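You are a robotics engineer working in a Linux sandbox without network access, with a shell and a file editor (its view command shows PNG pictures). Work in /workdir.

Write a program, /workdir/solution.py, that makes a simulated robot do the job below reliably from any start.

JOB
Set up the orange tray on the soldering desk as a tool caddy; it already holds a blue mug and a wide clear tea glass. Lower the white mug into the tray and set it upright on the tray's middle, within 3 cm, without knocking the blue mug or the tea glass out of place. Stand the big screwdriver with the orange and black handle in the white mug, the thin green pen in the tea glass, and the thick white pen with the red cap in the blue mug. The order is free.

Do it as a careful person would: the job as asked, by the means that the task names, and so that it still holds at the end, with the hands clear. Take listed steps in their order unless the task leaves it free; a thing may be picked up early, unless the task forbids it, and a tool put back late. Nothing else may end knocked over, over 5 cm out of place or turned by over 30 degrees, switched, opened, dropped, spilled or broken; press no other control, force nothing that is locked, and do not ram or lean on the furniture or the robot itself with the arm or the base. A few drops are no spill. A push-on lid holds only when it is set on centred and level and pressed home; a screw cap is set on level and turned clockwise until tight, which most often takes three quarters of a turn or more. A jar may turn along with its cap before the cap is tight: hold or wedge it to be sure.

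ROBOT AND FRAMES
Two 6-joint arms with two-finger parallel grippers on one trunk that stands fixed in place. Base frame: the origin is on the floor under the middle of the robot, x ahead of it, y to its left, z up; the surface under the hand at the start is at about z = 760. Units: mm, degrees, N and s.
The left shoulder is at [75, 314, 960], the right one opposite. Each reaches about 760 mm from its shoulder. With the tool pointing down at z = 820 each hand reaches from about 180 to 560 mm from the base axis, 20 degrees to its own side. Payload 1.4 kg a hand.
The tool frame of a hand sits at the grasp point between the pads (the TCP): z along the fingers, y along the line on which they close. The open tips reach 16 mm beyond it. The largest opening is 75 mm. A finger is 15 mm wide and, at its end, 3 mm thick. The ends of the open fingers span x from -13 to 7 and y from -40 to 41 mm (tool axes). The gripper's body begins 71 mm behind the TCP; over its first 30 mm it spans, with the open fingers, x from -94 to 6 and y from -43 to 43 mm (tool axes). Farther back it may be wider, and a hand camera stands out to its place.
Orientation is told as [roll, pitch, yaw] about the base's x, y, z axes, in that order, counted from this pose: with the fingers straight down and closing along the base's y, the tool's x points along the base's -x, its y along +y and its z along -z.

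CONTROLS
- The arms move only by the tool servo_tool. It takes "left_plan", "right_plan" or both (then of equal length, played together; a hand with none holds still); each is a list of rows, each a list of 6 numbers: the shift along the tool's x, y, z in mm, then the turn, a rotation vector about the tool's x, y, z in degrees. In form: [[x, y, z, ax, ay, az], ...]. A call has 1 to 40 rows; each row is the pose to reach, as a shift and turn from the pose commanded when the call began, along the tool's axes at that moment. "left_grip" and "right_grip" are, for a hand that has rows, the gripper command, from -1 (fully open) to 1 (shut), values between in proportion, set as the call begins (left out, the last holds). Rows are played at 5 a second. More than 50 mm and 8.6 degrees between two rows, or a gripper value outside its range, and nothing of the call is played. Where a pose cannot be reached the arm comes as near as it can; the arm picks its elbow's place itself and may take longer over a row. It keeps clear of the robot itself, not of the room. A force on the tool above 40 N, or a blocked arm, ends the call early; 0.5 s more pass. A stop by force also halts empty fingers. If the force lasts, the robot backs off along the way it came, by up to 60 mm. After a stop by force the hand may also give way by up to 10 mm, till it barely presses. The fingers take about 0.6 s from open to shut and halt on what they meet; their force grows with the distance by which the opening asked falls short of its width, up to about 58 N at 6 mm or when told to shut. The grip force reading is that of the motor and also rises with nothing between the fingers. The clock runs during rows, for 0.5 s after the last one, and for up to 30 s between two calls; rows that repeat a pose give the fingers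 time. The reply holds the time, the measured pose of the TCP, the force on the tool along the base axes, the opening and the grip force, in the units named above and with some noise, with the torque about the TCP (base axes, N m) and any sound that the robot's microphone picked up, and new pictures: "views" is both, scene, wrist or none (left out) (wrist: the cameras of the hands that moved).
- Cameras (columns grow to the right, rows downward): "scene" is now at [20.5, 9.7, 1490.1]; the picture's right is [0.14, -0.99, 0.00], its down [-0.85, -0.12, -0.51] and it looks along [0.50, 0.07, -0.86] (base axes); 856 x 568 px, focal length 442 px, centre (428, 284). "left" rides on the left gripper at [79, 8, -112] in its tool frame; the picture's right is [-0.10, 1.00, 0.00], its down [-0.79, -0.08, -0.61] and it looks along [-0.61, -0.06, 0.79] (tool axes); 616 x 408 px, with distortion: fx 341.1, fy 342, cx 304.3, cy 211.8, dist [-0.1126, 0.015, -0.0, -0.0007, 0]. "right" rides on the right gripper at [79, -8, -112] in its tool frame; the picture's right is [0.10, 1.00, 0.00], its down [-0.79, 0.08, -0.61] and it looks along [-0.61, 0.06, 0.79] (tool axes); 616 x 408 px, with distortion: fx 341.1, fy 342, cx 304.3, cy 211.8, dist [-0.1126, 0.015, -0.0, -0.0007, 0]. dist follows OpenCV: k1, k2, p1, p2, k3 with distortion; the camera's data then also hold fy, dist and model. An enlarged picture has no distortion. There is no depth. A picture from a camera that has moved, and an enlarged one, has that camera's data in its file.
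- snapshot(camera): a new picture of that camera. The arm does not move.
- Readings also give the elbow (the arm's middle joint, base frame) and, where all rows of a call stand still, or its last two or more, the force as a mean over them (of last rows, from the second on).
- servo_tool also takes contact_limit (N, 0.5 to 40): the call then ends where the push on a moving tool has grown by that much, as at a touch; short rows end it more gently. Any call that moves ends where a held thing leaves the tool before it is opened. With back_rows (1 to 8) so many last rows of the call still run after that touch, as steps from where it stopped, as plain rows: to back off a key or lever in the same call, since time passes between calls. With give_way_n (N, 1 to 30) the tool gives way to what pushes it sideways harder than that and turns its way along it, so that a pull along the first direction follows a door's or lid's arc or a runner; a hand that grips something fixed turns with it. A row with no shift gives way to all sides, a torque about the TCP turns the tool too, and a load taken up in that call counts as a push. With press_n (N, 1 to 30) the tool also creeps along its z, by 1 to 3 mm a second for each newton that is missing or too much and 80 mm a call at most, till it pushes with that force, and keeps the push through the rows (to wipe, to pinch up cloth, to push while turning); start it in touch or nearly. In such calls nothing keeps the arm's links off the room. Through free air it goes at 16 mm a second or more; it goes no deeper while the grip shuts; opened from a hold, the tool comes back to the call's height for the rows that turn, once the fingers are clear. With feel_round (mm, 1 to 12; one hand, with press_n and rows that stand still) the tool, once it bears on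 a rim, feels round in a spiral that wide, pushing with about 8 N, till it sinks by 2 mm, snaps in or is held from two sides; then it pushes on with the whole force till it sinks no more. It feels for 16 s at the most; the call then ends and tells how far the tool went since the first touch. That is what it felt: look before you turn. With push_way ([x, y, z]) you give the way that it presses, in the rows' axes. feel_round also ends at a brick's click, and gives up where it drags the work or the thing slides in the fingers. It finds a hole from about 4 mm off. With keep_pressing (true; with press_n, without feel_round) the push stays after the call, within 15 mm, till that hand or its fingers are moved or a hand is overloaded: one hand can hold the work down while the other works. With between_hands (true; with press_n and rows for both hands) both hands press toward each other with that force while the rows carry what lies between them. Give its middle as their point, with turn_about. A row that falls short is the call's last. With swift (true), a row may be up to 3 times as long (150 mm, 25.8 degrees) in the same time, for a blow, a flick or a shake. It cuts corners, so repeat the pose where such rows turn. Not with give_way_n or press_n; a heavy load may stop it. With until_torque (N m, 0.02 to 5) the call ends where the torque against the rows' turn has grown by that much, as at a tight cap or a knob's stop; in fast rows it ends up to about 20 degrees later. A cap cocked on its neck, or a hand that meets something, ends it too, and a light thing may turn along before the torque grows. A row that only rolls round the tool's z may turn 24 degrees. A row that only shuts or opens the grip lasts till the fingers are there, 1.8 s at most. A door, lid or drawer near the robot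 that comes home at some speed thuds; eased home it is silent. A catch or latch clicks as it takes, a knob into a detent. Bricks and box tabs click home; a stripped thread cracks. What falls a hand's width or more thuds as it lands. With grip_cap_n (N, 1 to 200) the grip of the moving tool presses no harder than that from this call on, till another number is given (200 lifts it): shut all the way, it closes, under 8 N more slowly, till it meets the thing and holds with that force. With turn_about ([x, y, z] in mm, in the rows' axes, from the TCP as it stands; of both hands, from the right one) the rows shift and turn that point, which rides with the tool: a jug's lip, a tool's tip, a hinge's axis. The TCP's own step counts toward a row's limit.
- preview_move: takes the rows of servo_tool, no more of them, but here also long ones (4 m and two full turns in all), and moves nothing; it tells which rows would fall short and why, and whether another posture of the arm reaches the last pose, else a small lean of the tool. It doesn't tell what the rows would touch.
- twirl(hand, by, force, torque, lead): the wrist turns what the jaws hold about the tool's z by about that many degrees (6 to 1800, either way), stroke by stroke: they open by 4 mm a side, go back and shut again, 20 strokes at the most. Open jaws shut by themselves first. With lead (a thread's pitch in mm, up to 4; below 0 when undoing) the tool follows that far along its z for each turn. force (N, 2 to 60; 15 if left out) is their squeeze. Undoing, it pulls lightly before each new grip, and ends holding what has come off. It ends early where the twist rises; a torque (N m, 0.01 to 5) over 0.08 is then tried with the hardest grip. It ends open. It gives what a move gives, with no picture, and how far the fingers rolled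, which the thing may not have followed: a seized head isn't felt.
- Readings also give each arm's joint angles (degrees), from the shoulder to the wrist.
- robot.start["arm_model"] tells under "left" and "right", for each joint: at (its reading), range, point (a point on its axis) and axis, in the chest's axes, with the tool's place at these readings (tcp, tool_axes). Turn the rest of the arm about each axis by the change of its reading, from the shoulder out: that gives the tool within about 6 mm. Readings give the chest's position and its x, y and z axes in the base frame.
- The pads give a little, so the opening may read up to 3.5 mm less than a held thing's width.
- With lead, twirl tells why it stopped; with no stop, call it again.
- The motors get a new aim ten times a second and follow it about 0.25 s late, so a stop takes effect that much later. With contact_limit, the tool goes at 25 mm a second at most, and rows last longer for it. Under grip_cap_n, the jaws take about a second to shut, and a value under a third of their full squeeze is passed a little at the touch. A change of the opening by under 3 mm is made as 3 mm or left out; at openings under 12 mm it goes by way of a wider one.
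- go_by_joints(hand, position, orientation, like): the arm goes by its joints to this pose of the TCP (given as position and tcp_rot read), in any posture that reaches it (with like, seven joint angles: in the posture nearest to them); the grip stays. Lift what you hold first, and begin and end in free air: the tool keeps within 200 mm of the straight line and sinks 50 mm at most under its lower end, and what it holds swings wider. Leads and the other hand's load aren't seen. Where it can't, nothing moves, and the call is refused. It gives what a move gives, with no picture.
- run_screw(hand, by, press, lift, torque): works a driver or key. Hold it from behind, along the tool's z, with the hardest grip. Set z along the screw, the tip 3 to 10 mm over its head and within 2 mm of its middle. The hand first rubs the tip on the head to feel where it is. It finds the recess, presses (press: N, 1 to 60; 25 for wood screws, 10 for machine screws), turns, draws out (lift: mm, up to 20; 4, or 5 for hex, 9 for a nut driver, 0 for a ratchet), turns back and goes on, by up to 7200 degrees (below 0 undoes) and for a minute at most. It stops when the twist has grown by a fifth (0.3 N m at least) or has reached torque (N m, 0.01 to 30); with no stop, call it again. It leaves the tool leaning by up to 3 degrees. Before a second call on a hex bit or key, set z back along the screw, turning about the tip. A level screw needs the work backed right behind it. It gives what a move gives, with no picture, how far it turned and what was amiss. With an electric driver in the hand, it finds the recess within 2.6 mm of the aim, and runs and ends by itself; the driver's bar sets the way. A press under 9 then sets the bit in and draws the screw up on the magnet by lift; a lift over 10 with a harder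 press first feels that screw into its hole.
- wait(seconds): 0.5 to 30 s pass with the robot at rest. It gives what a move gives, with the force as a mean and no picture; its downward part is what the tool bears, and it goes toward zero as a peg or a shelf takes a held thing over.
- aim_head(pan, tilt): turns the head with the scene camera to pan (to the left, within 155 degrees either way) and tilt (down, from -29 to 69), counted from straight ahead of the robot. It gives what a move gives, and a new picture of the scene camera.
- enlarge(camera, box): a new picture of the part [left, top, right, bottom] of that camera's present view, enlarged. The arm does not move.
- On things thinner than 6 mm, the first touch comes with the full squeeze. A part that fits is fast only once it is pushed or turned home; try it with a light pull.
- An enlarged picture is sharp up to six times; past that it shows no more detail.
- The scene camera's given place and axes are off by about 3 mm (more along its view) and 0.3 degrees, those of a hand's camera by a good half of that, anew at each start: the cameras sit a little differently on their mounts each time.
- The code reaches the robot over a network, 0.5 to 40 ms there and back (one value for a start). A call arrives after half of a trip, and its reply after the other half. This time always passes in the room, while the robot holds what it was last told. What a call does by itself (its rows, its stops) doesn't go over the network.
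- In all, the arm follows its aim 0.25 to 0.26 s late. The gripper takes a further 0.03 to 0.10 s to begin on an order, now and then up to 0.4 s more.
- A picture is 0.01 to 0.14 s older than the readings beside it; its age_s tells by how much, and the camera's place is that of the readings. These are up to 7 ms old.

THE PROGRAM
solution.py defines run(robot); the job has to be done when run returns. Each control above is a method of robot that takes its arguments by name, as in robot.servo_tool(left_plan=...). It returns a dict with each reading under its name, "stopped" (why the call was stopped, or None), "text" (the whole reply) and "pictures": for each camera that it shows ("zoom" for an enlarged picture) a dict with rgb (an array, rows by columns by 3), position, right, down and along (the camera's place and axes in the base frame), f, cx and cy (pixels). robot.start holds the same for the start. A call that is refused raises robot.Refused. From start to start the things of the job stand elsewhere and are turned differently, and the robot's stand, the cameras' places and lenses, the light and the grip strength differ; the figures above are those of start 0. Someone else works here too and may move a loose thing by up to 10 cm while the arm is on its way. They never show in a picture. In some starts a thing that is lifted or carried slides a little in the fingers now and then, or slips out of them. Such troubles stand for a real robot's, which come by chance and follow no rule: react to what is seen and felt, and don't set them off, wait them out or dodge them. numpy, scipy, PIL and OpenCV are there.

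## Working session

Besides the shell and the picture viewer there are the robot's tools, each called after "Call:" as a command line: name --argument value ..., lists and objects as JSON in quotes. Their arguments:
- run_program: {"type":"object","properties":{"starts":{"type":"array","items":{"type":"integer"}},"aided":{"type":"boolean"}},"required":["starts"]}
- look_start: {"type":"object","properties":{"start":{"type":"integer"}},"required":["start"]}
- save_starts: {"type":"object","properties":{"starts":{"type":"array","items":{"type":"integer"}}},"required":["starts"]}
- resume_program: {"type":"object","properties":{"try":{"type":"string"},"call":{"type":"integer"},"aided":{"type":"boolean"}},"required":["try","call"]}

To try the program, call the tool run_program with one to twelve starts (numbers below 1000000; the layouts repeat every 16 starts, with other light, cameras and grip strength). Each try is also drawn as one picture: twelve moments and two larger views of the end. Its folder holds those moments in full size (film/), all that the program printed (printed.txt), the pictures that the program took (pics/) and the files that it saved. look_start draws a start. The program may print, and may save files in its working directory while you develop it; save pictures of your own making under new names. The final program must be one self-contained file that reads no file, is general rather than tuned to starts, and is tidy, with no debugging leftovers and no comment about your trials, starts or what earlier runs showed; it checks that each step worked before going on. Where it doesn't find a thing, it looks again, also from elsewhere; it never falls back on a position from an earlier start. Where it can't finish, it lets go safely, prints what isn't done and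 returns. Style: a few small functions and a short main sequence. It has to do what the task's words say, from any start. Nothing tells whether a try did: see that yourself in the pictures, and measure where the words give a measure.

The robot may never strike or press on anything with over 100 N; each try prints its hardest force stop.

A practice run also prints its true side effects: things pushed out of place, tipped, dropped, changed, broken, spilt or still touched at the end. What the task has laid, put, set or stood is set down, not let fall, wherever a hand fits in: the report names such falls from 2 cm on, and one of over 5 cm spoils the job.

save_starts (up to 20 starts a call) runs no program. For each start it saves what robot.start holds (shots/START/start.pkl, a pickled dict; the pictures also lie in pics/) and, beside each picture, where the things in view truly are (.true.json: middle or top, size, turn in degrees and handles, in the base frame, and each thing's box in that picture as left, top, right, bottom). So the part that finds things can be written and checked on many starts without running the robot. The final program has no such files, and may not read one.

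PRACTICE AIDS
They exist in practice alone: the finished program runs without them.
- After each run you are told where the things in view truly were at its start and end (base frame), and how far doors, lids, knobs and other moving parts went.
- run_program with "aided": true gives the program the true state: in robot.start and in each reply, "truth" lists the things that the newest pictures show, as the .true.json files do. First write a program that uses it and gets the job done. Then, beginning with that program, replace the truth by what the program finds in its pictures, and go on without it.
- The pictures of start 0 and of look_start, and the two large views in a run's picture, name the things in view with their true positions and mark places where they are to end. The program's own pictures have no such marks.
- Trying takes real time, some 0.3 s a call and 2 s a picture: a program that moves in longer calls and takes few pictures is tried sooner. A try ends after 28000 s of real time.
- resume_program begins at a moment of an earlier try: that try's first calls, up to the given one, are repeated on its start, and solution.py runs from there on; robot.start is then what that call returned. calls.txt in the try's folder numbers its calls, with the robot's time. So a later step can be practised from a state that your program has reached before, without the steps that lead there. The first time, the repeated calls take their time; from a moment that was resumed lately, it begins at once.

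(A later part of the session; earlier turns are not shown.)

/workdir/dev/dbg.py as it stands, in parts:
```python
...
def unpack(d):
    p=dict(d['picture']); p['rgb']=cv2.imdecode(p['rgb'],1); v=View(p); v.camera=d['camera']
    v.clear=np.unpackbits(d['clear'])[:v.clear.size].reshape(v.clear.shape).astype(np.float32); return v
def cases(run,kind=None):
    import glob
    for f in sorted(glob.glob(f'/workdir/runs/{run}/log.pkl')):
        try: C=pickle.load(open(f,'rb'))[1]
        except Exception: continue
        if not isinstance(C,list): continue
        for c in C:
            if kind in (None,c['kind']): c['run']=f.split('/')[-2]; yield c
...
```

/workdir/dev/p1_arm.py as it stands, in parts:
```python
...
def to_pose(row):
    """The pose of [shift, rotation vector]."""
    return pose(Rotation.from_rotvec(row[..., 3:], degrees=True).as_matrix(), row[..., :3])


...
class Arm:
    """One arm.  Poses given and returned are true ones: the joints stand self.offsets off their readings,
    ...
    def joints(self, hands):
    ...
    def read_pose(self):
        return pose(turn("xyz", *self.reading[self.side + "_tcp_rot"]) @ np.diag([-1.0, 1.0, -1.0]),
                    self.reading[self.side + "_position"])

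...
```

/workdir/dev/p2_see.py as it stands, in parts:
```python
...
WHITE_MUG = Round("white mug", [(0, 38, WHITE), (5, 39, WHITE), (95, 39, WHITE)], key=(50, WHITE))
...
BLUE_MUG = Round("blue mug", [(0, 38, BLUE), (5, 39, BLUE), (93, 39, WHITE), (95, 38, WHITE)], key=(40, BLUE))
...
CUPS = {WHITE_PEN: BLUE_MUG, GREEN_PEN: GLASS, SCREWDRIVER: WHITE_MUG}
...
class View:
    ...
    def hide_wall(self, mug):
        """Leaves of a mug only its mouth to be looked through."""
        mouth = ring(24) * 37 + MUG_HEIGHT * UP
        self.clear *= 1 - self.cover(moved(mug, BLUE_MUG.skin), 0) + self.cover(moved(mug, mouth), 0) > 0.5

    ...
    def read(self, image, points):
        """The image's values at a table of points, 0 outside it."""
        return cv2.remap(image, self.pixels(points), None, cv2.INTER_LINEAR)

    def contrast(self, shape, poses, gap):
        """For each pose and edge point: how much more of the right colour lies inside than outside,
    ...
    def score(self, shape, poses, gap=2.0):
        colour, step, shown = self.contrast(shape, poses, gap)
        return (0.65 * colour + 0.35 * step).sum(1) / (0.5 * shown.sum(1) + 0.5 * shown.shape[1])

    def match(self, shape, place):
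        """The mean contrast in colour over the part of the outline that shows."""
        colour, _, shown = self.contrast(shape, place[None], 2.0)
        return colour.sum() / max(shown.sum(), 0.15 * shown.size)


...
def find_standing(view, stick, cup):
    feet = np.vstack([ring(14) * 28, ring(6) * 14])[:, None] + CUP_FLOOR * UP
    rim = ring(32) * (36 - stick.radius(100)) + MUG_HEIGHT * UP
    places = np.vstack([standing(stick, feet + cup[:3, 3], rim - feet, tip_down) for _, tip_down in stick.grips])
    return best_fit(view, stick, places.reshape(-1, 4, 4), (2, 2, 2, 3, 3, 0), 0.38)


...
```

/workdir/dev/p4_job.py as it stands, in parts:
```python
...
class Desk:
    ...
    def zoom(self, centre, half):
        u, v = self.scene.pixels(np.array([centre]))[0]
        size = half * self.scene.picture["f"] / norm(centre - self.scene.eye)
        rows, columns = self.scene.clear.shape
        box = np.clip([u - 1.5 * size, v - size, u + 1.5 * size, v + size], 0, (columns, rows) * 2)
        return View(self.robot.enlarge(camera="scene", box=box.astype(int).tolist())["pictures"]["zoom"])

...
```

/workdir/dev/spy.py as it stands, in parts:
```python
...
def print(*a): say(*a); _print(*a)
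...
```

```bash
cd /workdir/runs; cut -c1-250 016_start4/trace.txt
```

```text
[8 t13] survey  front 340 tra [495,45,775] -0 m0.48|gla [503,-54,809] 0 m0.97|bmug [498,143,810] 0 m0.70|wmug [507,437,810] 0 m0.57|wpen [454,-329,768] -13 m0.74|gpen [460,-191,765] 90 m0.76|scr [582,-332,772] -110 m0.72
[10 t24] calibrate left [-0.3 -0.7  0.9 -0.7 -0.4 -0.4] err [-2.7 -2.6  0.5] ['0.39', '0.60', '0.56']
[10 t24] TAKE white mug left joints [ 16.  34.  98.  26. -12.  28.] grip [-14. -34.  60.] [ 41. -11. -91.]
[13 t31] sight white mug  shift [-0.3 -4.3  0. ] turn 0.0 m0.55 dz -2.0
[16 t35] sight white mug FAILED shift [-0.3 -4.3  0. ] turn 0.0 m0.10 dz -22.4
[16 t35] Setback: the white mug is no longer where it was
[22 t42] survey  front 340 tra [495,45,775] -0 m0.48|gla [503,-54,809] 0 m0.97|bmug [498,143,810] 0 m0.71|wmug [537,485,810] 4 m0.59|wpen [454,-328,768] -13 m0.75|gpen [460,-191,765] 90 m0.76|scr [582,-332,772] -110 m0.72
[22 t42] TAKE white mug left joints [ 20.  43.  83.  32. -13.  28.] grip [-14. -34.  60.] [ 41. -11. -91.]
[25 t53] sight white mug  shift [-2.5 -2.   0. ] turn -0.0 m0.49 dz -1.2
[28 t57] sight white mug  shift [-3.2 -1.8  0. ] turn -0.0 m0.50 dz 1.2
[31 t63] shut -> 10.1
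[34 t68] hold white mug 4 in hand [-1.8 -0.2 -0.8 -1.  -0.2  0.6] shift [-5.2 -1.9 -1.4] 0.70/0.7 0.55/0.6 w 9.9 err [-2.  6. -2.]
[37 t75] hold white mug 2 in hand [-0.8  0.3  0.3 -0.1  0.4  0.4] shift [-0.8  3.8 -0.4] 0.52/0.7 0.97/0.5 w 9.9 err [-2.  4. -3.]
[42 t89] lower -> 4 off [ 2.6 -1.8] rot [-0.3 -0.6  0.2] z 927 [887, 836, 823, 823] F [-1.0, -0.9, 0.2, 2.7]
[42 t89] LET GO joints [-33.  40.  87.  29. -10.  20.] [456.  28. 825.] tilt 26
[50 t104] survey  front 340 tra [495,45,775] -0 m0.48|gla [503,-54,809] 0 m0.97|bmug [498,143,810] 0 m0.71|wmug [493,41,810] -40 m0.86|wpen [454,-329,768] -13 m0.75|gpen [460,-191,765] 90 m0.76|scr [582,-332,772] -110 m0.72
[52 t116] calibrate right [-1.6  1.6 -2.1  3.8 -0.1 -0.3] err [  1.3 -14.5  -3.7] ['0.40', '0.82', '0.64']
[52 t116] TAKE white pen right joints [-5. 52. 75. 47. -1.  7.] grip [  9.   0. 111.] [-99.  -0.  10.]
[55 t122] sight white pen  shift [8.8 5.4 0. ] turn -1.0 m0.78 dz -6.0
[57 t125] sight white pen  shift [10.6  6.5  0. ] turn -0.4 m0.85 dz -8.3
[60 t133] lower -> -3 off [ 0.1 -0.5] rot [0.1 0.1 0.1] z 820 [790, 777, 777] F [2.7, 4.7, 5.5]
[61 t134] sight white pen  shift [9.5 6.3 2.8] turn 0.4 m0.78 dz -8.4
[62 t136] shut -> 15.9
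[65 t139] hold white pen 4 in hand [ 0.8  0.6  0.2 -0.3  2.2 -0.2] shift [7.  4.9 2.1] 0.71/0.5 0.71/0.8 w 15.7 err [ 3.  8. -3.]
[68 t146] hold white pen 3 in hand [-0.2  0.2  0.8 -0.   2.1  0.1] shift [-4.   4.1 -1.4] 0.27/0.5 0.43/0.1 w 14.5 err [-1.  5. -1.]
[73 t160] lower -> 0 off [1.2 1.6] rot [-0.1 -2.9 -0. ] z 1013 [962, 909, 899, 898] F [2.1, 3.1, 3.1, 4.9]
[73 t160] LET GO joints [ 45.  52. 101. -62.  -0.  -0.] [504. 148. 878.] tilt 88
[81 t177] survey  front 340 tra [495,44,775] -0 m0.47|gla [510,-55,809] 0 m0.96|bmug [499,143,810] 0 m0.58|wmug [493,40,810] -40 m0.85|wpen [519,153,831] 61 m0.65|gpen [460,-191,765] 91 m0.77|scr [582,-332,772] -110 m0.73
[81 t177] TAKE green pen right joints [-9. 49. 95. 42. 30. 79.] grip [12.  0. 24.] [-87.   0.  50.]
[84 t188] sight green pen  shift [5.  1.7 0. ] turn -0.2 m0.81 dz -7.2
[86 t190] sight green pen  shift [4.4 1.5 0. ] turn 0.5 m0.85 dz -4.9
[89 t198] lower -> -4 off [-0.6  1.1] rot [-0.   0.8 -0. ] z 823 [789, 776, 776] F [1.7, 5.1, 5.9]
[90 t198] sight green pen  shift [4.6 1.7 3.6] turn -0.0 m0.66 dz -1.8
[91 t201] shut -> 8.4
[94 t204] hold green pen 4 in hand [ 0.3  0.1  0.  -0.2 -2.1  0.3] shift [4.2 2.6 4.1] 0.94/0.5 0.81/0.7 w 8.4 err [ 0.  6. -2.]
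[97 t214] hold green pen 1 in hand [-0.   0.8  0.2 -0.   0.2 -0.6] shift [ 1.5  1.9 -1.3] 0.80/0.5 0.80/0.7 w 8.4 err [-3.  6.  2.]
[102 t227] lower -> 3 off [1.8 2.5] rot [-0.1 -1.2 -0.3] z 1016 [959, 917, 900, 900] F [0.5, 1.9, 3.2, 4.3]
[102 t227] LET GO joints [ 22.  30.  98.   9.  27. -26.] [512. -54. 889.] tilt 49
[109 t241] survey  front 340 tra [495,44,775] -0 m0.47|gla [510,-55,809] 0 m0.87|bmug [499,143,810] 0 m0.58|wmug [493,41,810] -40 m0.86|wpen [519,153,831] 63 m0.65|gpen [524,-47,827] -124 m0.75|scr [582,-332,772] -110 m0.72
[109 t241] TAKE screwdriver right joints [-16.  66.  55.  59.  15.  94.] grip [  1.  -0. 155.] [-95.   0. -31.]
[112 t251] sight screwdriver  shift [12.7  4.6  0. ] turn -0.9 m0.92 dz -0.0
[115 t254] sight screwdriver  shift [12.   7.7  0. ] turn -0.2 m0.92 dz -0.9
[118 t262] lower -> -2 off [-1.2  0.8] rot [ 0.2  0.2 -0.2] z 825 [803, 779, 778] F [1.7, 3.2, 5.2]
[119 t263] sight screwdriver  shift [12.6  5.2  2. ] turn 0.1 m0.77 dz -1.4
[120 t265] shut -> 32.8
[123 t268] hold screwdriver 1 in hand [-0.9  0.2  0.9  0.  -0.1 -0.2] shift [10.7  6.1  0.7] 0.92/0.5 0.91/0.7 w 32.8 err [ 0. 10.  3.]
[126 t279] hold screwdriver 5 in hand [ 0.1  0.4  0.1 -0.3 -1.8  0.7] shift [-4.1  0.9 -3. ] 0.74/0.5 0.76/0.7 w 31.9 err [-2.  3.  3.]
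[131 t293] lower -> 2 off [0.7 0.2] rot [-0.  -1.3 -0.2] z 1057 [993, 946, 934, 933] F [1.6, 0.4, 2.7, 3.8]
[131 t293] LET GO joints [ 36.  38.  80.  11.  13. -12.] [512.  68. 919.] tilt 51
[138 t308] survey  front 340 tra [495,44,775] -0 m0.47|gla [510,-55,809] 0 m0.87|bmug [499,143,810] 0 m0.59|wmug [492,40,810] -40 m0.72|wpen [519,153,831] 64 m0.64|gpen [524,-47,827] -124 m0.75|scr [516,84,891] 51 m0.71
[138 t308] Not in place: nothing
[138 t308] cpu 38 MB 274
```

```bash
cd /workdir; cat > dev/t11.py <<'E'
exec(open('/workdir/dev/p1_arm.py').read()); import pickle,sys
np.set_printoptions(precision=1, suppress=True, linewidth=200)
class R: pass
side,run,lo,hi=sys.argv[1],sys.argv[2],int(sys.argv[3]),int(sys.argv[4])
L,C=pickle.load(open(f'/workdir/runs/{run}/log.pkl','rb'))
r=R(); r.start=pickle.load(open(f"/workdir/shots/{int(run.split('start')[1])}/start.pkl",'rb')); a=Arm(r,side)
for i,(k,arg,rep) in enumerate(L):
    if side+'_plan' not in arg: continue
    rows=np.array(arg[side+'_plan']); prev=a.read_pose(); a.command=a.command@to_pose(rows[-1]); a.reading=rep
    m=a.read_pose(); tag=''
    if 'press_n' in arg: tag='PRESS'
    if rep['stopped']: tag+='STOP'
    if lo<=i+1<=hi:
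        print(i+1,len(rows),'at',m[:3,3].round(),'meas-cmd',m[:3,3]-a.command[:3,3],'Jcmd',a.joints(a.command).round(),'J',a.joints(m).round(),rep[side+'_joint angles'],tag,[k for k in rep if not k.startswith(('left','right','chest','head'))])
    if tag: a.command=m
E
python dev/t11.py right 016_start2 63 76 | cut -c1-250; ls runs/016_start4/film runs/016_start4/pics | head -70
```

```text
63 9 at [558. 192. 878.] meas-cmd [ 2.5  2.3 -1. ] Jcmd [ 43.  60.  68. -23.   8.   0.] J [ 43.  61.  69. -26.   8.   0.] [42.9, 61.2, 0.0, 68.7, -26.4, 82.5, 0.3] PRESS ['stopped', 't']
64 3 at [556. 191. 863.] meas-cmd [ -2.1  -1.7 -15.1] Jcmd [ 43.  61.  69. -26.   8.   0.] J [ 43.  62.  68. -25.   8.   0.] [42.9, 62.2, 0.0, 68.7, -25.6, 82.5, 0.4]  ['stopped', 't']
65 14 at [559. 194. 949.] meas-cmd [ -1.1  -0.8 -48.6] Jcmd [ 43.  52.  61. -12.   8.   0.] J [ 43.  55.  61. -10.   7.   0.] [42.9, 55.4, 0.0, 60.8, -10.4, 82.5, 0.4]  ['stopped', 't']
66 40 at [ 302. -569.  962.] meas-cmd [ 3.9 -0.8 13.9] Jcmd [-48.  21.  86.  65.   2. -11.] J [-46.  21.  82.  68.  -2. -10.] [-46.1, 21.4, 0.0, 82.3, 67.6, 91.7, -9.6]  ['stopped', 't']
67 12 at [ 202. -563.  982.] meas-cmd [ 3.2 -0.6 18.4] Jcmd [-61.  17.  90.  76.   1. -13.] J [-59.  16.  86.  79.  -2. -11.] [-58.9, 16.1, 0.0, 85.9, 78.9, 92.1, -10.8]  ['stopped', 't']
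72 3 at [ 202. -563.  982.] meas-cmd [ 3.4 -0.5 18.2] Jcmd [-61.  17.  90.  76.   1. -13.] J [-59.  16.  86.  79.  -2. -11.] [-58.9, 16.1, 0.0, 85.9, 78.9, 92.1, -10.8]  ['stopped', 't']
73 26 at [ 374. -161. 1015.] meas-cmd [ 33.3 -67.  -16.5] Jcmd [36. 23. 64. 87.  1. -2.] J [24. 25. 65. 87. -0. -4.] [24.4, 25.1, 0.0, 65.4, 87.3, 90.3, -3.5]  ['stopped', 't']
74 26 at [ 146. -595.  981.] meas-cmd [-52.  -33.1  17.7] Jcmd [-61.  17.  90.  76.   1. -13.] J [-71.  17.  84.  79.  -3. -11.] [-70.6, 17.5, 0.0, 84.2, 78.6, 92.8, -11.5]  ['stopped', 't']
runs/016_start4/film:
00_0s.png
01_13s.png
02_42s.png
03_61s.png
04_87s.png
05_105s.png
06_136s.png
07_165s.png
08_198s.png
09_240s.png
10_285s.png
11_308s.png

runs/016_start4/pics:
000_left.json
000_left.png
000_right.json
000_right.png
000_scene.json
000_scene.png
007_scene.json
007_scene.png
008_zoom.json
008_zoom.png
009_zoom.json
009_zoom.png
010_zoom.json
010_zoom.png
013_left.json
013_left.png
017_left.json
017_left.png
020_left.json
020_left.png
024_scene.json
024_scene.png
025_zoom.json
025_zoom.png
026_zoom.json
026_zoom.png
027_zoom.json
027_zoom.png
031_left.json
031_left.png
035_left.json
035_left.png
042_left.json
042_left.png
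043_zoom.json
043_zoom.png
046_left.json
046_left.png
047_zoom.json
047_zoom.png
061_scene.json
061_scene.png
062_zoom.json
062_zoom.png
063_zoom.json
063_zoom.png
064_zoom.json
064_zoom.png
067_right.json
067_right.png
071_right.json
071_right.png
073_right.json
073_right.png
078_right.json
```

```bash
cd /workdir; python - <<'E'
import cv2,numpy as np,glob
a=[cv2.resize(cv2.imread(f),(800,530)) for f in ['runs/016_start4/film/07_165s.png', sorted(glob.glob('runs/016_start4/pics/*zoom.png'))[12], 'runs/016_start2/'+'pics/'+sorted(x.split('/')[-1] for x in glob.glob('runs/016_start2/pics/*zoom.png'))[10],'runs/016_start0/film/'+sorted(x.split('/')[-1] for x in glob.glob('runs/016_start0/film/*'))[-1]]]
cv2.imwrite('pics/x.png',np.vstack([np.hstack(a[:2]),np.hstack(a[2:])]))
E
```

```text
(no output)
```

View /workdir/pics/x.png

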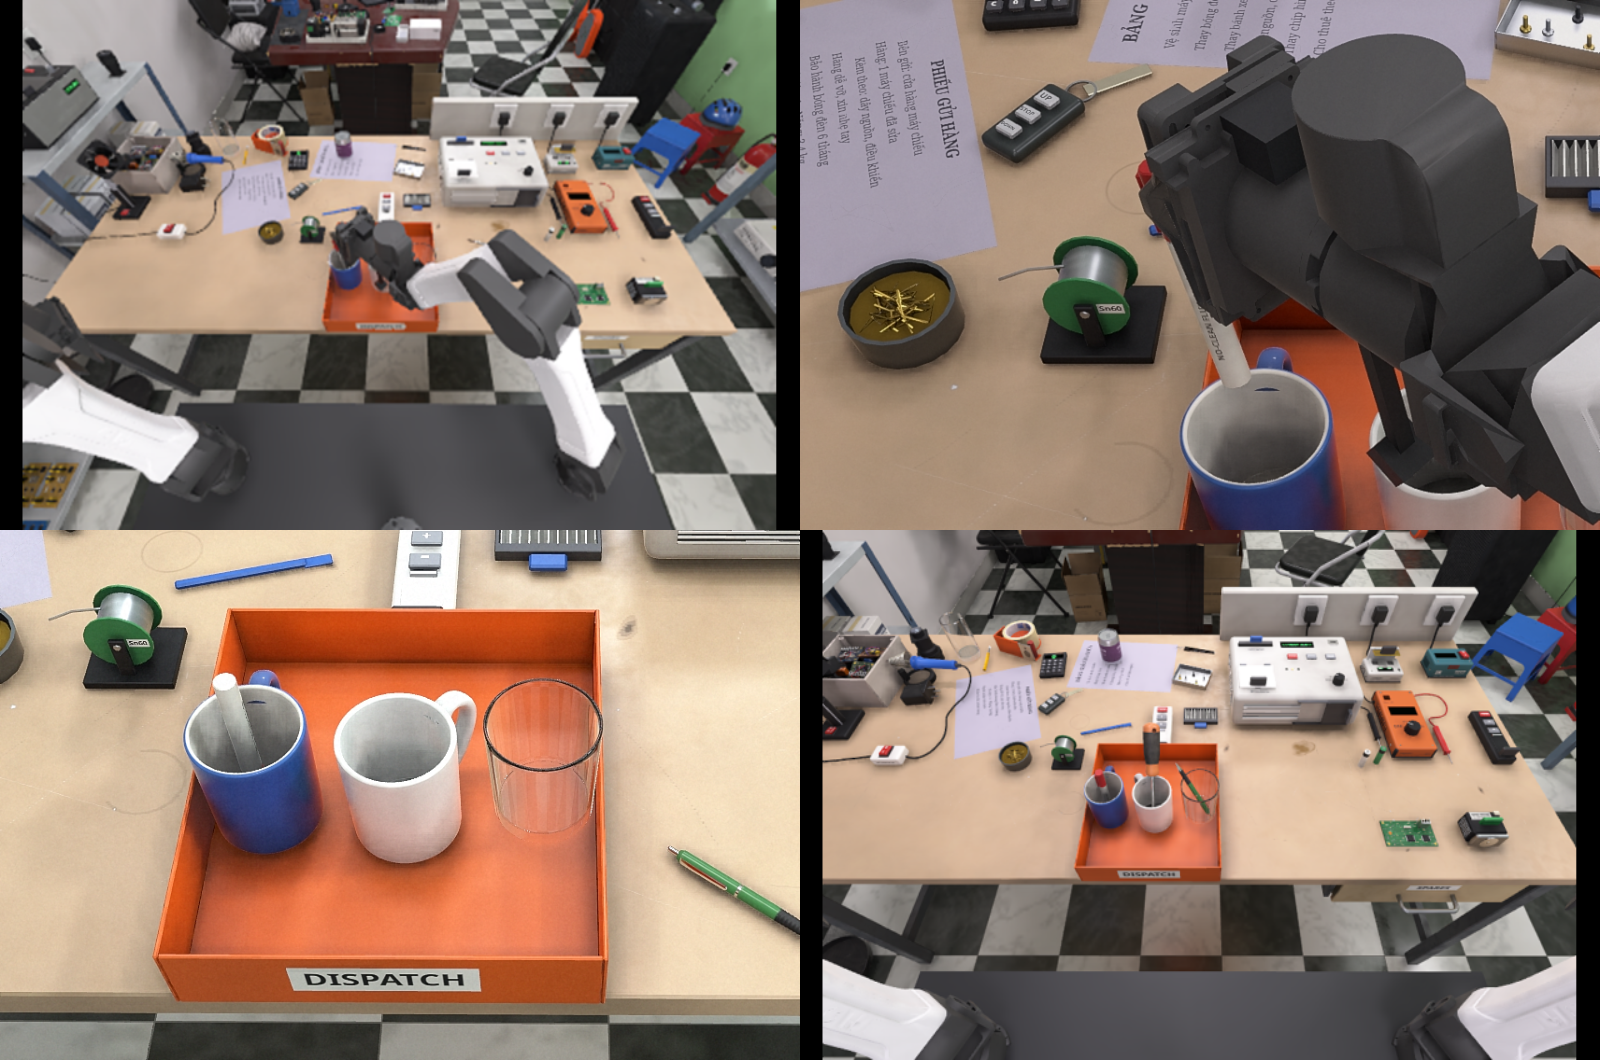

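```bash
cd /workdir/dev; cat > t12.py <<'E'
for f in ('p1_arm','p2_see','dbg'): exec(open(f'/workdir/dev/{f}.py').read())
import sys
bf=best_fit
def best_fit(v,s,p,sp,l): return bf(v,s,p,sp,-1)
last={}
for c in cases(sys.argv[1],'survey'):
    P={SH[k]:p for k,p in c['places'].items()}
    key=str([np.round(t['centre'],-1).tolist() for t in c['truth'] if 'pen' in t['name'] or 'screwd' in t['name']])
    if key in last: continue
    last[key]=1
    v=unpack(c['views'][1])
    for m in (BLUE_MUG,WHITE_MUG):
        if m in P: v.hide_wall(P[m])
    out=[]
    for s,cup in CUPS.items():
        f=find_standing(v,s,P[cup]); tr=[t['centre'][2]>800 for t in c['truth'] if t['name']=={'screwdriver': 'cross screwdriver', 'green pen': 'pen', 'white pen': 'flux pen'}[s.name]]
        out.append(f"{s.name[:3]} {tr} m{v.match(s,f):.2f} s{v.score(s,f[None])[0]:.2f} sh{v.contrast(s,f[None],2.)[2].mean():.2f} {f[2,2]:.1f}")
    print(c['run'],c['n'],*out,sep=' | '); 
E
OPENBLAS_NUM_THREADS=1 python t12.py '016*'; cd ../runs; grep -E "hold|lower|settle" 016_start[03]/trace.txt | cut -d: -f2- | cut -c1-170
```

```text
016_start0 | 8 | whi [False] m0.18 s0.20 sh0.46 -1.0 | gre [False] m0.24 s0.42 sh1.00 0.9 | scr [False] m0.43 s0.38 sh0.50 1.0
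016_start0 | 69 | whi [True] m0.58 s0.71 sh1.00 0.9 | gre [False] m0.23 s0.42 sh1.00 0.9 | scr [False] m0.20 s0.29 sh0.73 1.0
016_start0 | 98 | whi [True] m0.59 s0.72 sh1.00 0.9 | gre [True] m0.60 s0.70 sh1.00 -0.9 | scr [False] m0.17 s0.26 sh0.71 1.0
016_start0 | 126 | whi [True] m0.58 s0.71 sh1.00 0.9 | gre [True] m0.59 s0.70 sh1.00 -0.9 | scr [False] m0.15 s0.24 sh0.67 1.0
016_start0 | 156 | whi [True] m0.64 s0.64 sh0.79 1.0 | gre [True] m0.59 s0.70 sh1.00 -0.9 | scr [True] m0.59 s0.59 sh0.68 0.7
016_start2 | 8 | whi [False] m0.13 s0.17 sh0.47 -1.0 | gre [False] m0.22 s0.40 sh1.00 0.9 | scr [False] m0.00 s0.01 sh0.12 0.8
016_start2 | 71 | whi [True] m0.20 s0.35 sh0.89 -1.0 | gre [False] m0.25 s0.42 sh1.00 0.9 | scr [False] m0.13 s0.24 sh0.74 1.0
016_start3 | 8 | whi [False] m0.26 s0.18 sh0.38 -1.0 | gre [False] m0.27 s0.49 sh1.00 0.9 | scr [False] m0.41 s0.19 sh0.22 1.0
016_start3 | 71 | whi [True] m0.53 s0.60 sh0.82 1.0 | gre [False] m0.26 s0.48 sh1.00 0.9 | scr [False] m0.14 s0.24 sh0.74 1.0
016_start3 | 100 | whi [True] m0.56 s0.62 sh0.80 1.0 | gre [True] m0.70 s0.76 sh1.00 0.9 | scr [False] m0.15 s0.26 sh0.64 1.0
016_start3 | 130 | whi [True] m0.53 s0.47 sh0.57 0.9 | gre [True] m0.71 s0.76 sh1.00 0.9 | scr [True] m0.57 s0.61 sh0.76 0.7
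016_start4 | 8 | whi [False] m0.33 s0.22 sh0.39 -1.0 | gre [False] m0.23 s0.47 sh1.00 0.9 | scr [False] m0.00 s0.00 sh0.00 1.0
016_start4 | 81 | whi [True] m0.65 s0.70 sh0.83 1.0 | gre [False] m0.24 s0.48 sh1.00 0.9 | scr [False] m0.14 s0.20 sh0.98 0.9
016_start4 | 109 | whi [True] m0.65 s0.70 sh0.84 1.0 | gre [True] m0.75 s0.84 sh1.00 -0.8 | scr [False] m0.14 s0.21 sh0.98 0.9
016_start4 | 138 | whi [True] m0.64 s0.70 sh0.85 1.0 | gre [True] m0.75 s0.84 sh1.00 -0.8 | scr [True] m0.53 s0.58 sh0.73 0.7
[22 t44] hold white mug 3 in hand [ 2.3  0.5 -0.   1.6  0.1 -0.3] shift [-3.  -2.2 -1.5] 0.55/0.7 0.54/0.8 w 8.0 err [ 2.  3. -0.]
[25 t50] hold white mug 1 in hand [-0.4  0.4 -0.6 -0.4 -0.   0.3] shift [2.1 1.2 0.6] 0.63/0.7 0.74/0.4 w 8.0 err [ 3.  1. -2.]
[30 t64] lower -> 3 off [0.  0.2] rot [-0.1 -0.2  0.1] z 929 [882, 840, 828, 828] F [-2.0, -1.3, 2.7, 1.6]
[48 t108] lower -> -3 off [-0.2 -0.2] rot [-0.2  0.2  0.1] z 832 [796, 779, 779] F [2.3, 4.2, 5.1]
[53 t114] hold white pen 3 in hand [ 0.9  0.2  0.2 -0.   1.3 -0.3] shift [ 0.3 -2.9  3. ] 0.82/0.5 0.75/0.8 w 17.5 err [ 4.  2. -3.]
[56 t122] hold white pen 4 in hand [ 0.4  0.2 -0.5  0.   1.5  0.2] shift [ 4.8 -3.9  1.3] 0.63/0.5 0.76/0.3 w 17.3 err [ 3.  3. -2.]
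[61 t136] lower -> 3 off [2.4 3.5] rot [-0.2 -2.4 -0.2] z 1011 [962, 910, 895, 894] F [1.7, 1.9, 3.0, 3.0]
[78 t179] lower -> 0 off [-2.3 -1.8] rot [-0.9  0.6 -0.3] z 822 [786, 776, 775] F [1.8, 6.2, 6.1]
[83 t185] hold green pen 1 in hand [ 0.1  0.7  0.1 -0.3  0.5 -0.1] shift [-1.6  0.2  0. ] 0.90/0.4 0.00/0.5 w 8.3 err [ 3.  3. -3.]
[86 t193] hold green pen 2 in hand [ 1.3  0.6  0.2 -0.2 -0.7 -0.3] shift [ 3.  -5.3 -0.7] 0.85/0.5 0.68/0.6 w 8.3 err [1. 3. 3.]
[91 t207] lower -> 2 off [1.7 2. ] rot [ 0.1 -1.  -0.3] z 1016 [964, 911, 898, 898] F [1.7, 1.5, 4.0, 5.2]
[106 t242] lower -> -1 off [-1.6  0.9] rot [0.  0.4 0.1] z 834 [799, 787, 787] F [1.2, 5.8, 5.4]
[111 t248] hold screwdriver 3 in hand [-0.4  0.8 -0.1 -0.3  1.1 -0.3] shift [ 1.  -5.1  0.9] 0.49/0.8 0.74/0.3 w 33.0 err [4. 2. 7.]
[114 t255] hold screwdriver 7 in hand [-1.   0.1  0.4  0.1 -2.6  0.3] shift [0.9 0.5 0.6] 0.63/0.7 0.92/0.7 w 33.0 err [4. 4. 3.]
[118 t264] lower -> -2 off [ 0.2 -0.1] rot [-0.   0.  -0.1] z 829 [805, 782, 782] F [0.6, 2.3, 4.3]
[135 t304] lower -> 1 off [ 0.6 -0. ] rot [-0.2  0.   0.1] z 820 [788, 777, 777] F [1.4, 4.9, 5.7]
[140 t310] hold screwdriver 8 in hand [-1.3  1.4  0.2  0.7  0.5  2.3] shift [-1.3 -3.1 -1. ] 0.72/0.5 0.92/0.7 w 33.3 err [2. 3. 4.]
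[143 t319] hold screwdriver 12 in hand [-2.9  0.4  0.3  0.1 -4.3  0.5] shift [ 3.8 -6.9  0.9] 0.53/0.5 0.29/0.4 w 33.3 err [-1.  5.  0.]
[148 t333] lower -> 4 off [ 0.3 -0.2] rot [ 0.5 -0.3  0.7] z 1036 [989, 937, 924, 923] F [0.7, 2.0, 4.0, 4.4]
[19 t39] settle None 3 [4.1 0.1 3.7]
[23 t46] hold white mug 7 in hand [ 4.6  1.2 -0.8 -0.  -0.7  1.5] shift [-1.2 -2.9 -1.6] 0.56/0.7 0.54/0.8 w 11.6 err [-4. -0.  1.]
[26 t52] hold white mug 2 in hand [-0.6  0.6 -0.1 -0.5  1.   0.6] shift [ 1.7 -2.5 -1. ] 0.64/0.7 0.88/0.3 w 11.6 err [-6. -0.  1.]
[32 t68] lower -> 3 off [ 0.6 -0.4] rot [ 0.4 -0.1 -0.2] z 940 [895, 850, 827, 827] F [-1.3, -0.5, 1.7, 2.2]
[50 t115] lower -> -5 off [-0.1  0.8] rot [ 0.2  0.7 -0.1] z 831 [791, 773, 773] F [1.9, 3.7, 5.8]
[55 t121] hold white pen 2 in hand [ 0.2  0.2  0.3 -0.  -0.8 -0.2] shift [ 1.4 -6.4  5.3] 0.82/0.6 0.77/0.8 w 16.7 err [-3. -0.  0.]
[58 t131] hold white pen 2 in hand [ 0.1 -0.3 -0.3  0.5 -0.3 -0.8] shift [-1.2 -4.9 -2. ] 0.59/0.6 0.77/0.6 w 16.7 err [-4.  1.  2.]
[63 t145] lower -> 0 off [1.9 2.4] rot [-0.1 -1.6 -0.4] z 998 [954, 902, 886, 885] F [2.1, 1.0, 2.9, 3.6]
[79 t182] lower -> -5 off [-1.   1.5] rot [-0.1  1.  -0. ] z 822 [785, 770, 770] F [1.3, 4.1, 6.2]
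[84 t188] hold green pen 2 in hand [ 1.1 -0.2  0.5  0.1  0.3 -0.1] shift [-0.  -6.8  4.5] 0.95/0.5 0.93/0.7 w 10.8 err [ 1.  0. -1.]
[87 t198] hold green pen 2 in hand [-0.4 -0.1  0.   0.3  0.9 -0.3] shift [ 1.3 -0.9  0.9] 0.86/0.5 0.63/0.7 w 10.8 err [-5. -0.  2.]
[93 t213] lower -> 4 off [1.6 1.3] rot [-0.  -0.9 -0.1] z 1005 [959, 919, 893, 893] F [0.2, 2.7, 3.0, 4.3]
[109 t248] lower -> -2 off [-0.2 -0.2] rot [0.1 0.2 0.1] z 820 [790, 774, 774] F [1.6, 3.7, 4.4]
[114 t254] hold screwdriver 4 in hand [ 1.6  0.3 -1.  -0.1 -1.8  0.1] shift [-1.3 -7.1  1.4] 0.89/0.5 0.91/0.7 w 31.6 err [-4.  2.  5.]
[117 t264] hold screwdriver 4 in hand [ 0.1  0.1 -0.3  0.4 -1.2 -1.1] shift [-2.3 -2.1 -3.3] 0.65/0.5 0.79/0.6 w 31.6 err [-4. -3.  6.]
[122 t277] lower -> -2 off [1.9 1. ] rot [ 0.1 -1.5 -0.5] z 1034 [973, 943, 923, 920] F [-0.1, 0.0, 0.9, 2.9]
```

```bash
cd /workdir; wc -l dev/*.py; cat dev/build.sh; cat dev/p1_arm.py
```

```text
   34 dev/arm0.py
   75 dev/ba.py
   19 dev/cam0.py
   31 dev/dbg.py
   16 dev/e1.py
   18 dev/e2.py
   33 dev/e3.py
   28 dev/e4.py
   24 dev/e5.py
   28 dev/e6.py
   25 dev/fitm.py
   40 dev/kin.py
  190 dev/p1_arm.py
  308 dev/p2_see.py
  131 dev/p3_plan.py
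  264 dev/p4_job.py
  102 dev/spy.py
   17 dev/t1.py
   12 dev/t10.py
   15 dev/t11.py
   18 dev/t12.py
   18 dev/t2.py
    8 dev/t3.py
   20 dev/t4.py
   15 dev/t5.py
   11 dev/t6.py
   13 dev/t7.py
   11 dev/t8.py
   27 dev/t9.py
   31 dev/t9m.py
 1582 total
#!/bin/bash
# build.sh [dev]
cd /workdir/dev; cat p1_arm.py p2_see.py p3_plan.py p4_job.py > ../solution.py
[ "$1" = dev ] && cat spy.py >> ../solution.py
python -c "exec(open('/workdir/solution.py').read())" && wc -l ../solution.py
"""Sets up the orange tray as a tool caddy.  Units are mm and degrees; poses are 4x4 matrices in the base frame."""
import cv2
import numpy as np
from numpy.linalg import inv, norm
from scipy.spatial import cKDTree
from scipy.spatial.transform import Rotation

UP = np.array([0.0, 0.0, 1.0])
DESK = 760.0


class Setback(Exception):
    """A step did not work; the hand lets go safely and the step is begun anew."""


# ---------------------------------------------------------------- geometry

def turn(axes, *degrees):
    """Rotation matrices from one angle, or array of angles, for each axis."""
    angles = np.stack(np.broadcast_arrays(*degrees), -1)
    return Rotation.from_euler(axes, angles.reshape(-1, len(axes)), degrees=True).as_matrix().reshape(angles.shape[:-1] + (3, 3))


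def pose(rot=np.eye(3), at=(0, 0, 0)):
    rot, at = np.asarray(rot), np.asarray(at)
    out = np.zeros(np.broadcast_shapes(rot.shape[:-2], at.shape[:-1]) + (4, 4))
    out[..., :3, :3], out[..., :3, 3], out[..., 3, 3] = rot, at, 1
    return out


def to_pose(row):
    """The pose of [shift, rotation vector]."""
    return pose(Rotation.from_rotvec(row[..., 3:], degrees=True).as_matrix(), row[..., :3])


def to_row(matrix):
    return np.concatenate([matrix[..., :3, 3], Rotation.from_matrix(matrix[..., :3, :3]).as_rotvec(degrees=True)], -1)


def moved(matrix, points):
    return points @ np.swapaxes(matrix[..., :3, :3], -1, -2) + matrix[..., None, :3, 3]


def raised(matrix, height):
    return pose(at=height * UP) @ matrix


def unit(vectors):
    return vectors / np.maximum(norm(vectors, axis=-1, keepdims=True), 1e-9)


def heading_of(vector):
    return np.degrees(np.arctan2(vector[1], vector[0]))


def ring(count):
    angles = np.arange(count) * 2 * np.pi / count
    return np.stack([np.cos(angles), np.sin(angles), 0 * angles], -1)


def every(*choices):
    """All combinations of the choices, as one flat array for each."""
    return [each.ravel() for each in np.meshgrid(*choices)]


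def hand_pose(at, heading, tilt):
    """Fingers down, then tilted outward along the heading."""
    return pose(turn("ZY", heading, -tilt) @ np.diag([-1.0, 1.0, -1.0]), at)


# ---------------------------------------------------------------- the arms

JOINT_RANGE = np.array([(-100, 100), (-88, 118), (26, 175), (-88, 88), (-88, 88), (-118, 118)])
UPPER_ARM, FOREARM, FOREARM_BEND, WRIST_LINK = 264.0, 252.2, 13.76, 74.1
WRIST_TO_TOOL = pose(turn("Y", 90), (166.3, 0, -44.0))


class Arm:
    """One arm.  Poses given and returned are true ones: the joints stand self.offsets off their readings,
    and at its present work the hand stands a further self.shift off."""

    def __init__(self, robot, side):
        self.robot, self.side, self.reading = robot, side, robot.start
        self.sign = 1 if side == "left" else -1
        self.base = np.array(robot.start["chest position"]) + (60, 300 * self.sign, 0)
        self.offsets, self.shift = np.zeros(6), np.zeros(3)
        self.command = self.read_pose()

    def joints(self, hands):
        wrist = hands @ inv(WRIST_TO_TOOL)
        x, y, z = (wrist[..., :3, 3] - self.base).T
        swing = np.degrees(np.arctan2(y, x))
        pitch, side, roll = Rotation.from_matrix(turn("Z", -swing) @ wrist[..., :3, :3]).as_euler("YZX").T
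        out, up = np.hypot(x, y) - 20 - WRIST_LINK * np.cos(pitch), z + WRIST_LINK * np.sin(pitch)
        bend = np.arccos(np.clip((out ** 2 + up ** 2 - UPPER_ARM ** 2 - FOREARM ** 2) / (2 * UPPER_ARM * FOREARM), -1, 1))
        shoulder = np.degrees(np.arctan2(out, up) - np.arctan2(FOREARM * np.sin(bend), UPPER_ARM + FOREARM * np.cos(bend)))
        elbow = np.degrees(bend) + FOREARM_BEND
        return np.stack([swing, shoulder, elbow, np.degrees(pitch) + 90 - shoulder - elbow,
                         np.degrees(side), np.degrees(roll)], -1)

    def hands(self, angles):
        swing, shoulder, elbow, wrist, side, roll = angles.T
        pitch = shoulder + elbow + wrist - 90
        lean = np.radians([shoulder, shoulder + elbow - FOREARM_BEND, pitch + 90]).T
        links = (UPPER_ARM, FOREARM, WRIST_LINK)
        at = np.stack([20 + np.sin(lean) @ links, 0 * swing, np.cos(lean) @ links], -1)
        return pose(turn("Z", swing), self.base) @ pose(turn("YZX", pitch, side, roll), at) @ WRIST_TO_TOOL

    def angles_for(self, hands):
        """The joints' readings with which the hand truly stands at these poses."""
        return self.joints(pose(at=-self.shift) @ hands) - self.offsets

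    def hands_at(self, angles):
        return pose(at=self.shift) @ self.hands(angles + self.offsets)

    def margin(self, hands):
        """By how many degrees the joints stay inside their ranges.  The elbow's last degrees give little reach, and count less."""
        angles = self.angles_for(hands)
        return np.minimum((angles - JOINT_RANGE[:, 0]) * (1, 1, 0.4, 1, 1, 1), JOINT_RANGE[:, 1] - angles).min(-1)

    def within_reach(self, hand):
        """The pose, drawn toward the shoulder as far as is needed to reach it."""
        hands = pose(at=np.arange(0, 200, 3)[:, None] * unit((self.base - hand[:3, 3]) * (1, 1, 0))) @ hand
        return hands[np.minimum(self.margin(hands), 1).argmax()]

    def read_pose(self):
        return pose(turn("xyz", *self.reading[self.side + "_tcp_rot"]) @ np.diag([-1.0, 1.0, -1.0]),
                    self.reading[self.side + "_position"])

    @property
    def hand(self):
        return self.hands_at(self.joints(self.read_pose()))

    @property
    def opening(self):
        return self.reading[self.side + "_width"]

    def play(self, commands, **options):
        for first in range(0, len(commands), 40):
            part = np.array(commands[first:first + 40])
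            plan = {self.side + "_plan": to_row(inv(self.command) @ part).round(3).tolist()}
            self.reading = self.robot.servo_tool(**plan, **options)
            self.command = self.read_pose() if self.reading["stopped"] or "press_n" in options else part[-1]
            if self.reading["stopped"] or norm(self.command[:3, 3] - self.read_pose()[:3, 3]) > 70:
                raise Setback(self.reading["stopped"] or "the arm fell short")

    def steps_to(self, goal, step=12):
        """Commands that lead straight to a pose nearby, counted from where the hand has come to rest."""
        row = to_row(inv(self.read_pose()) @ self.hands(self.angles_for(goal)))
        count = int(max(norm(row[:3]) / step, norm(row[3:]) / 4)) + 1
        return list(self.command @ to_pose(row * np.linspace(0, 1, count + 1)[1:, None]))

    def settle(self, goal, **options):
        """Glides to the goal and makes up for what the soft joints leave undone; the height matters least."""
        for _ in range(3):
            self.play(self.steps_to(goal), **options)
            if norm((self.hand - goal)[:3, 3] * (1, 1, 0.4)) < 4:
                break

    def lower(self, goal, way=UP):
        """Creeps down a line through the goal till the hand bears on something; returns how far above the goal it ends."""
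        height = (self.hand - goal)[2, 3]
        for _ in range(6):
            steps = self.steps_to(pose(at=height * way / way[2]) @ goal)
            steps += steps[-1:] * int(np.clip(height / 4, 8, 16))
            self.play(steps, press_n=2, push_way=(-way @ self.command[:3, :3]).tolist())
            before, height = height, (self.hand - goal)[2, 3]
            if before - height < 5 or height < -25:
                break
        return height

    def lift(self, height):
        """Rises gently; the shoulder, which sticks the most, begins alone, so that the hand is not dragged sideways."""
        start = self.hands_at(self.joints(self.command) - np.outer((1.5, 3), (0, 1, 0, 0, 0, 0)))
        way = [*start, *(self.within_reach(raised(start[1], each)) for each in np.arange(6, height, 7))]
        self.play(self.hands(self.angles_for(np.array(way))))

    def set_opening(self, width):
        self.play([self.command] * (7 if width == 0 else 3), **{self.side + "_grip": 1 - min(width, 75) / 37.5})

    def sweep(self, goal, bow):
        """The joints' readings along an eased move; the shoulder leans back by bow on the way, which lifts the hand."""
        start, end = self.joints(self.command), self.angles_for(goal)
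        for count in range(4, 120, 2):
            share = 0.5 - 0.5 * np.cos(np.linspace(0, np.pi, count + 1))[:, None]
            angles = start + share * (end - start) - np.minimum(1, 1.5 * np.sin(np.pi * share)) * (0, bow, 0, 0, 0, 0)
            steps = to_row(inv(self.hands(angles[:-1])) @ self.hands(angles[1:]))
            if norm(steps[:, :3], axis=1).max() < 35 and norm(steps[:, 3:], axis=1).max() < 6.5:
                break
        return angles[1:]
```

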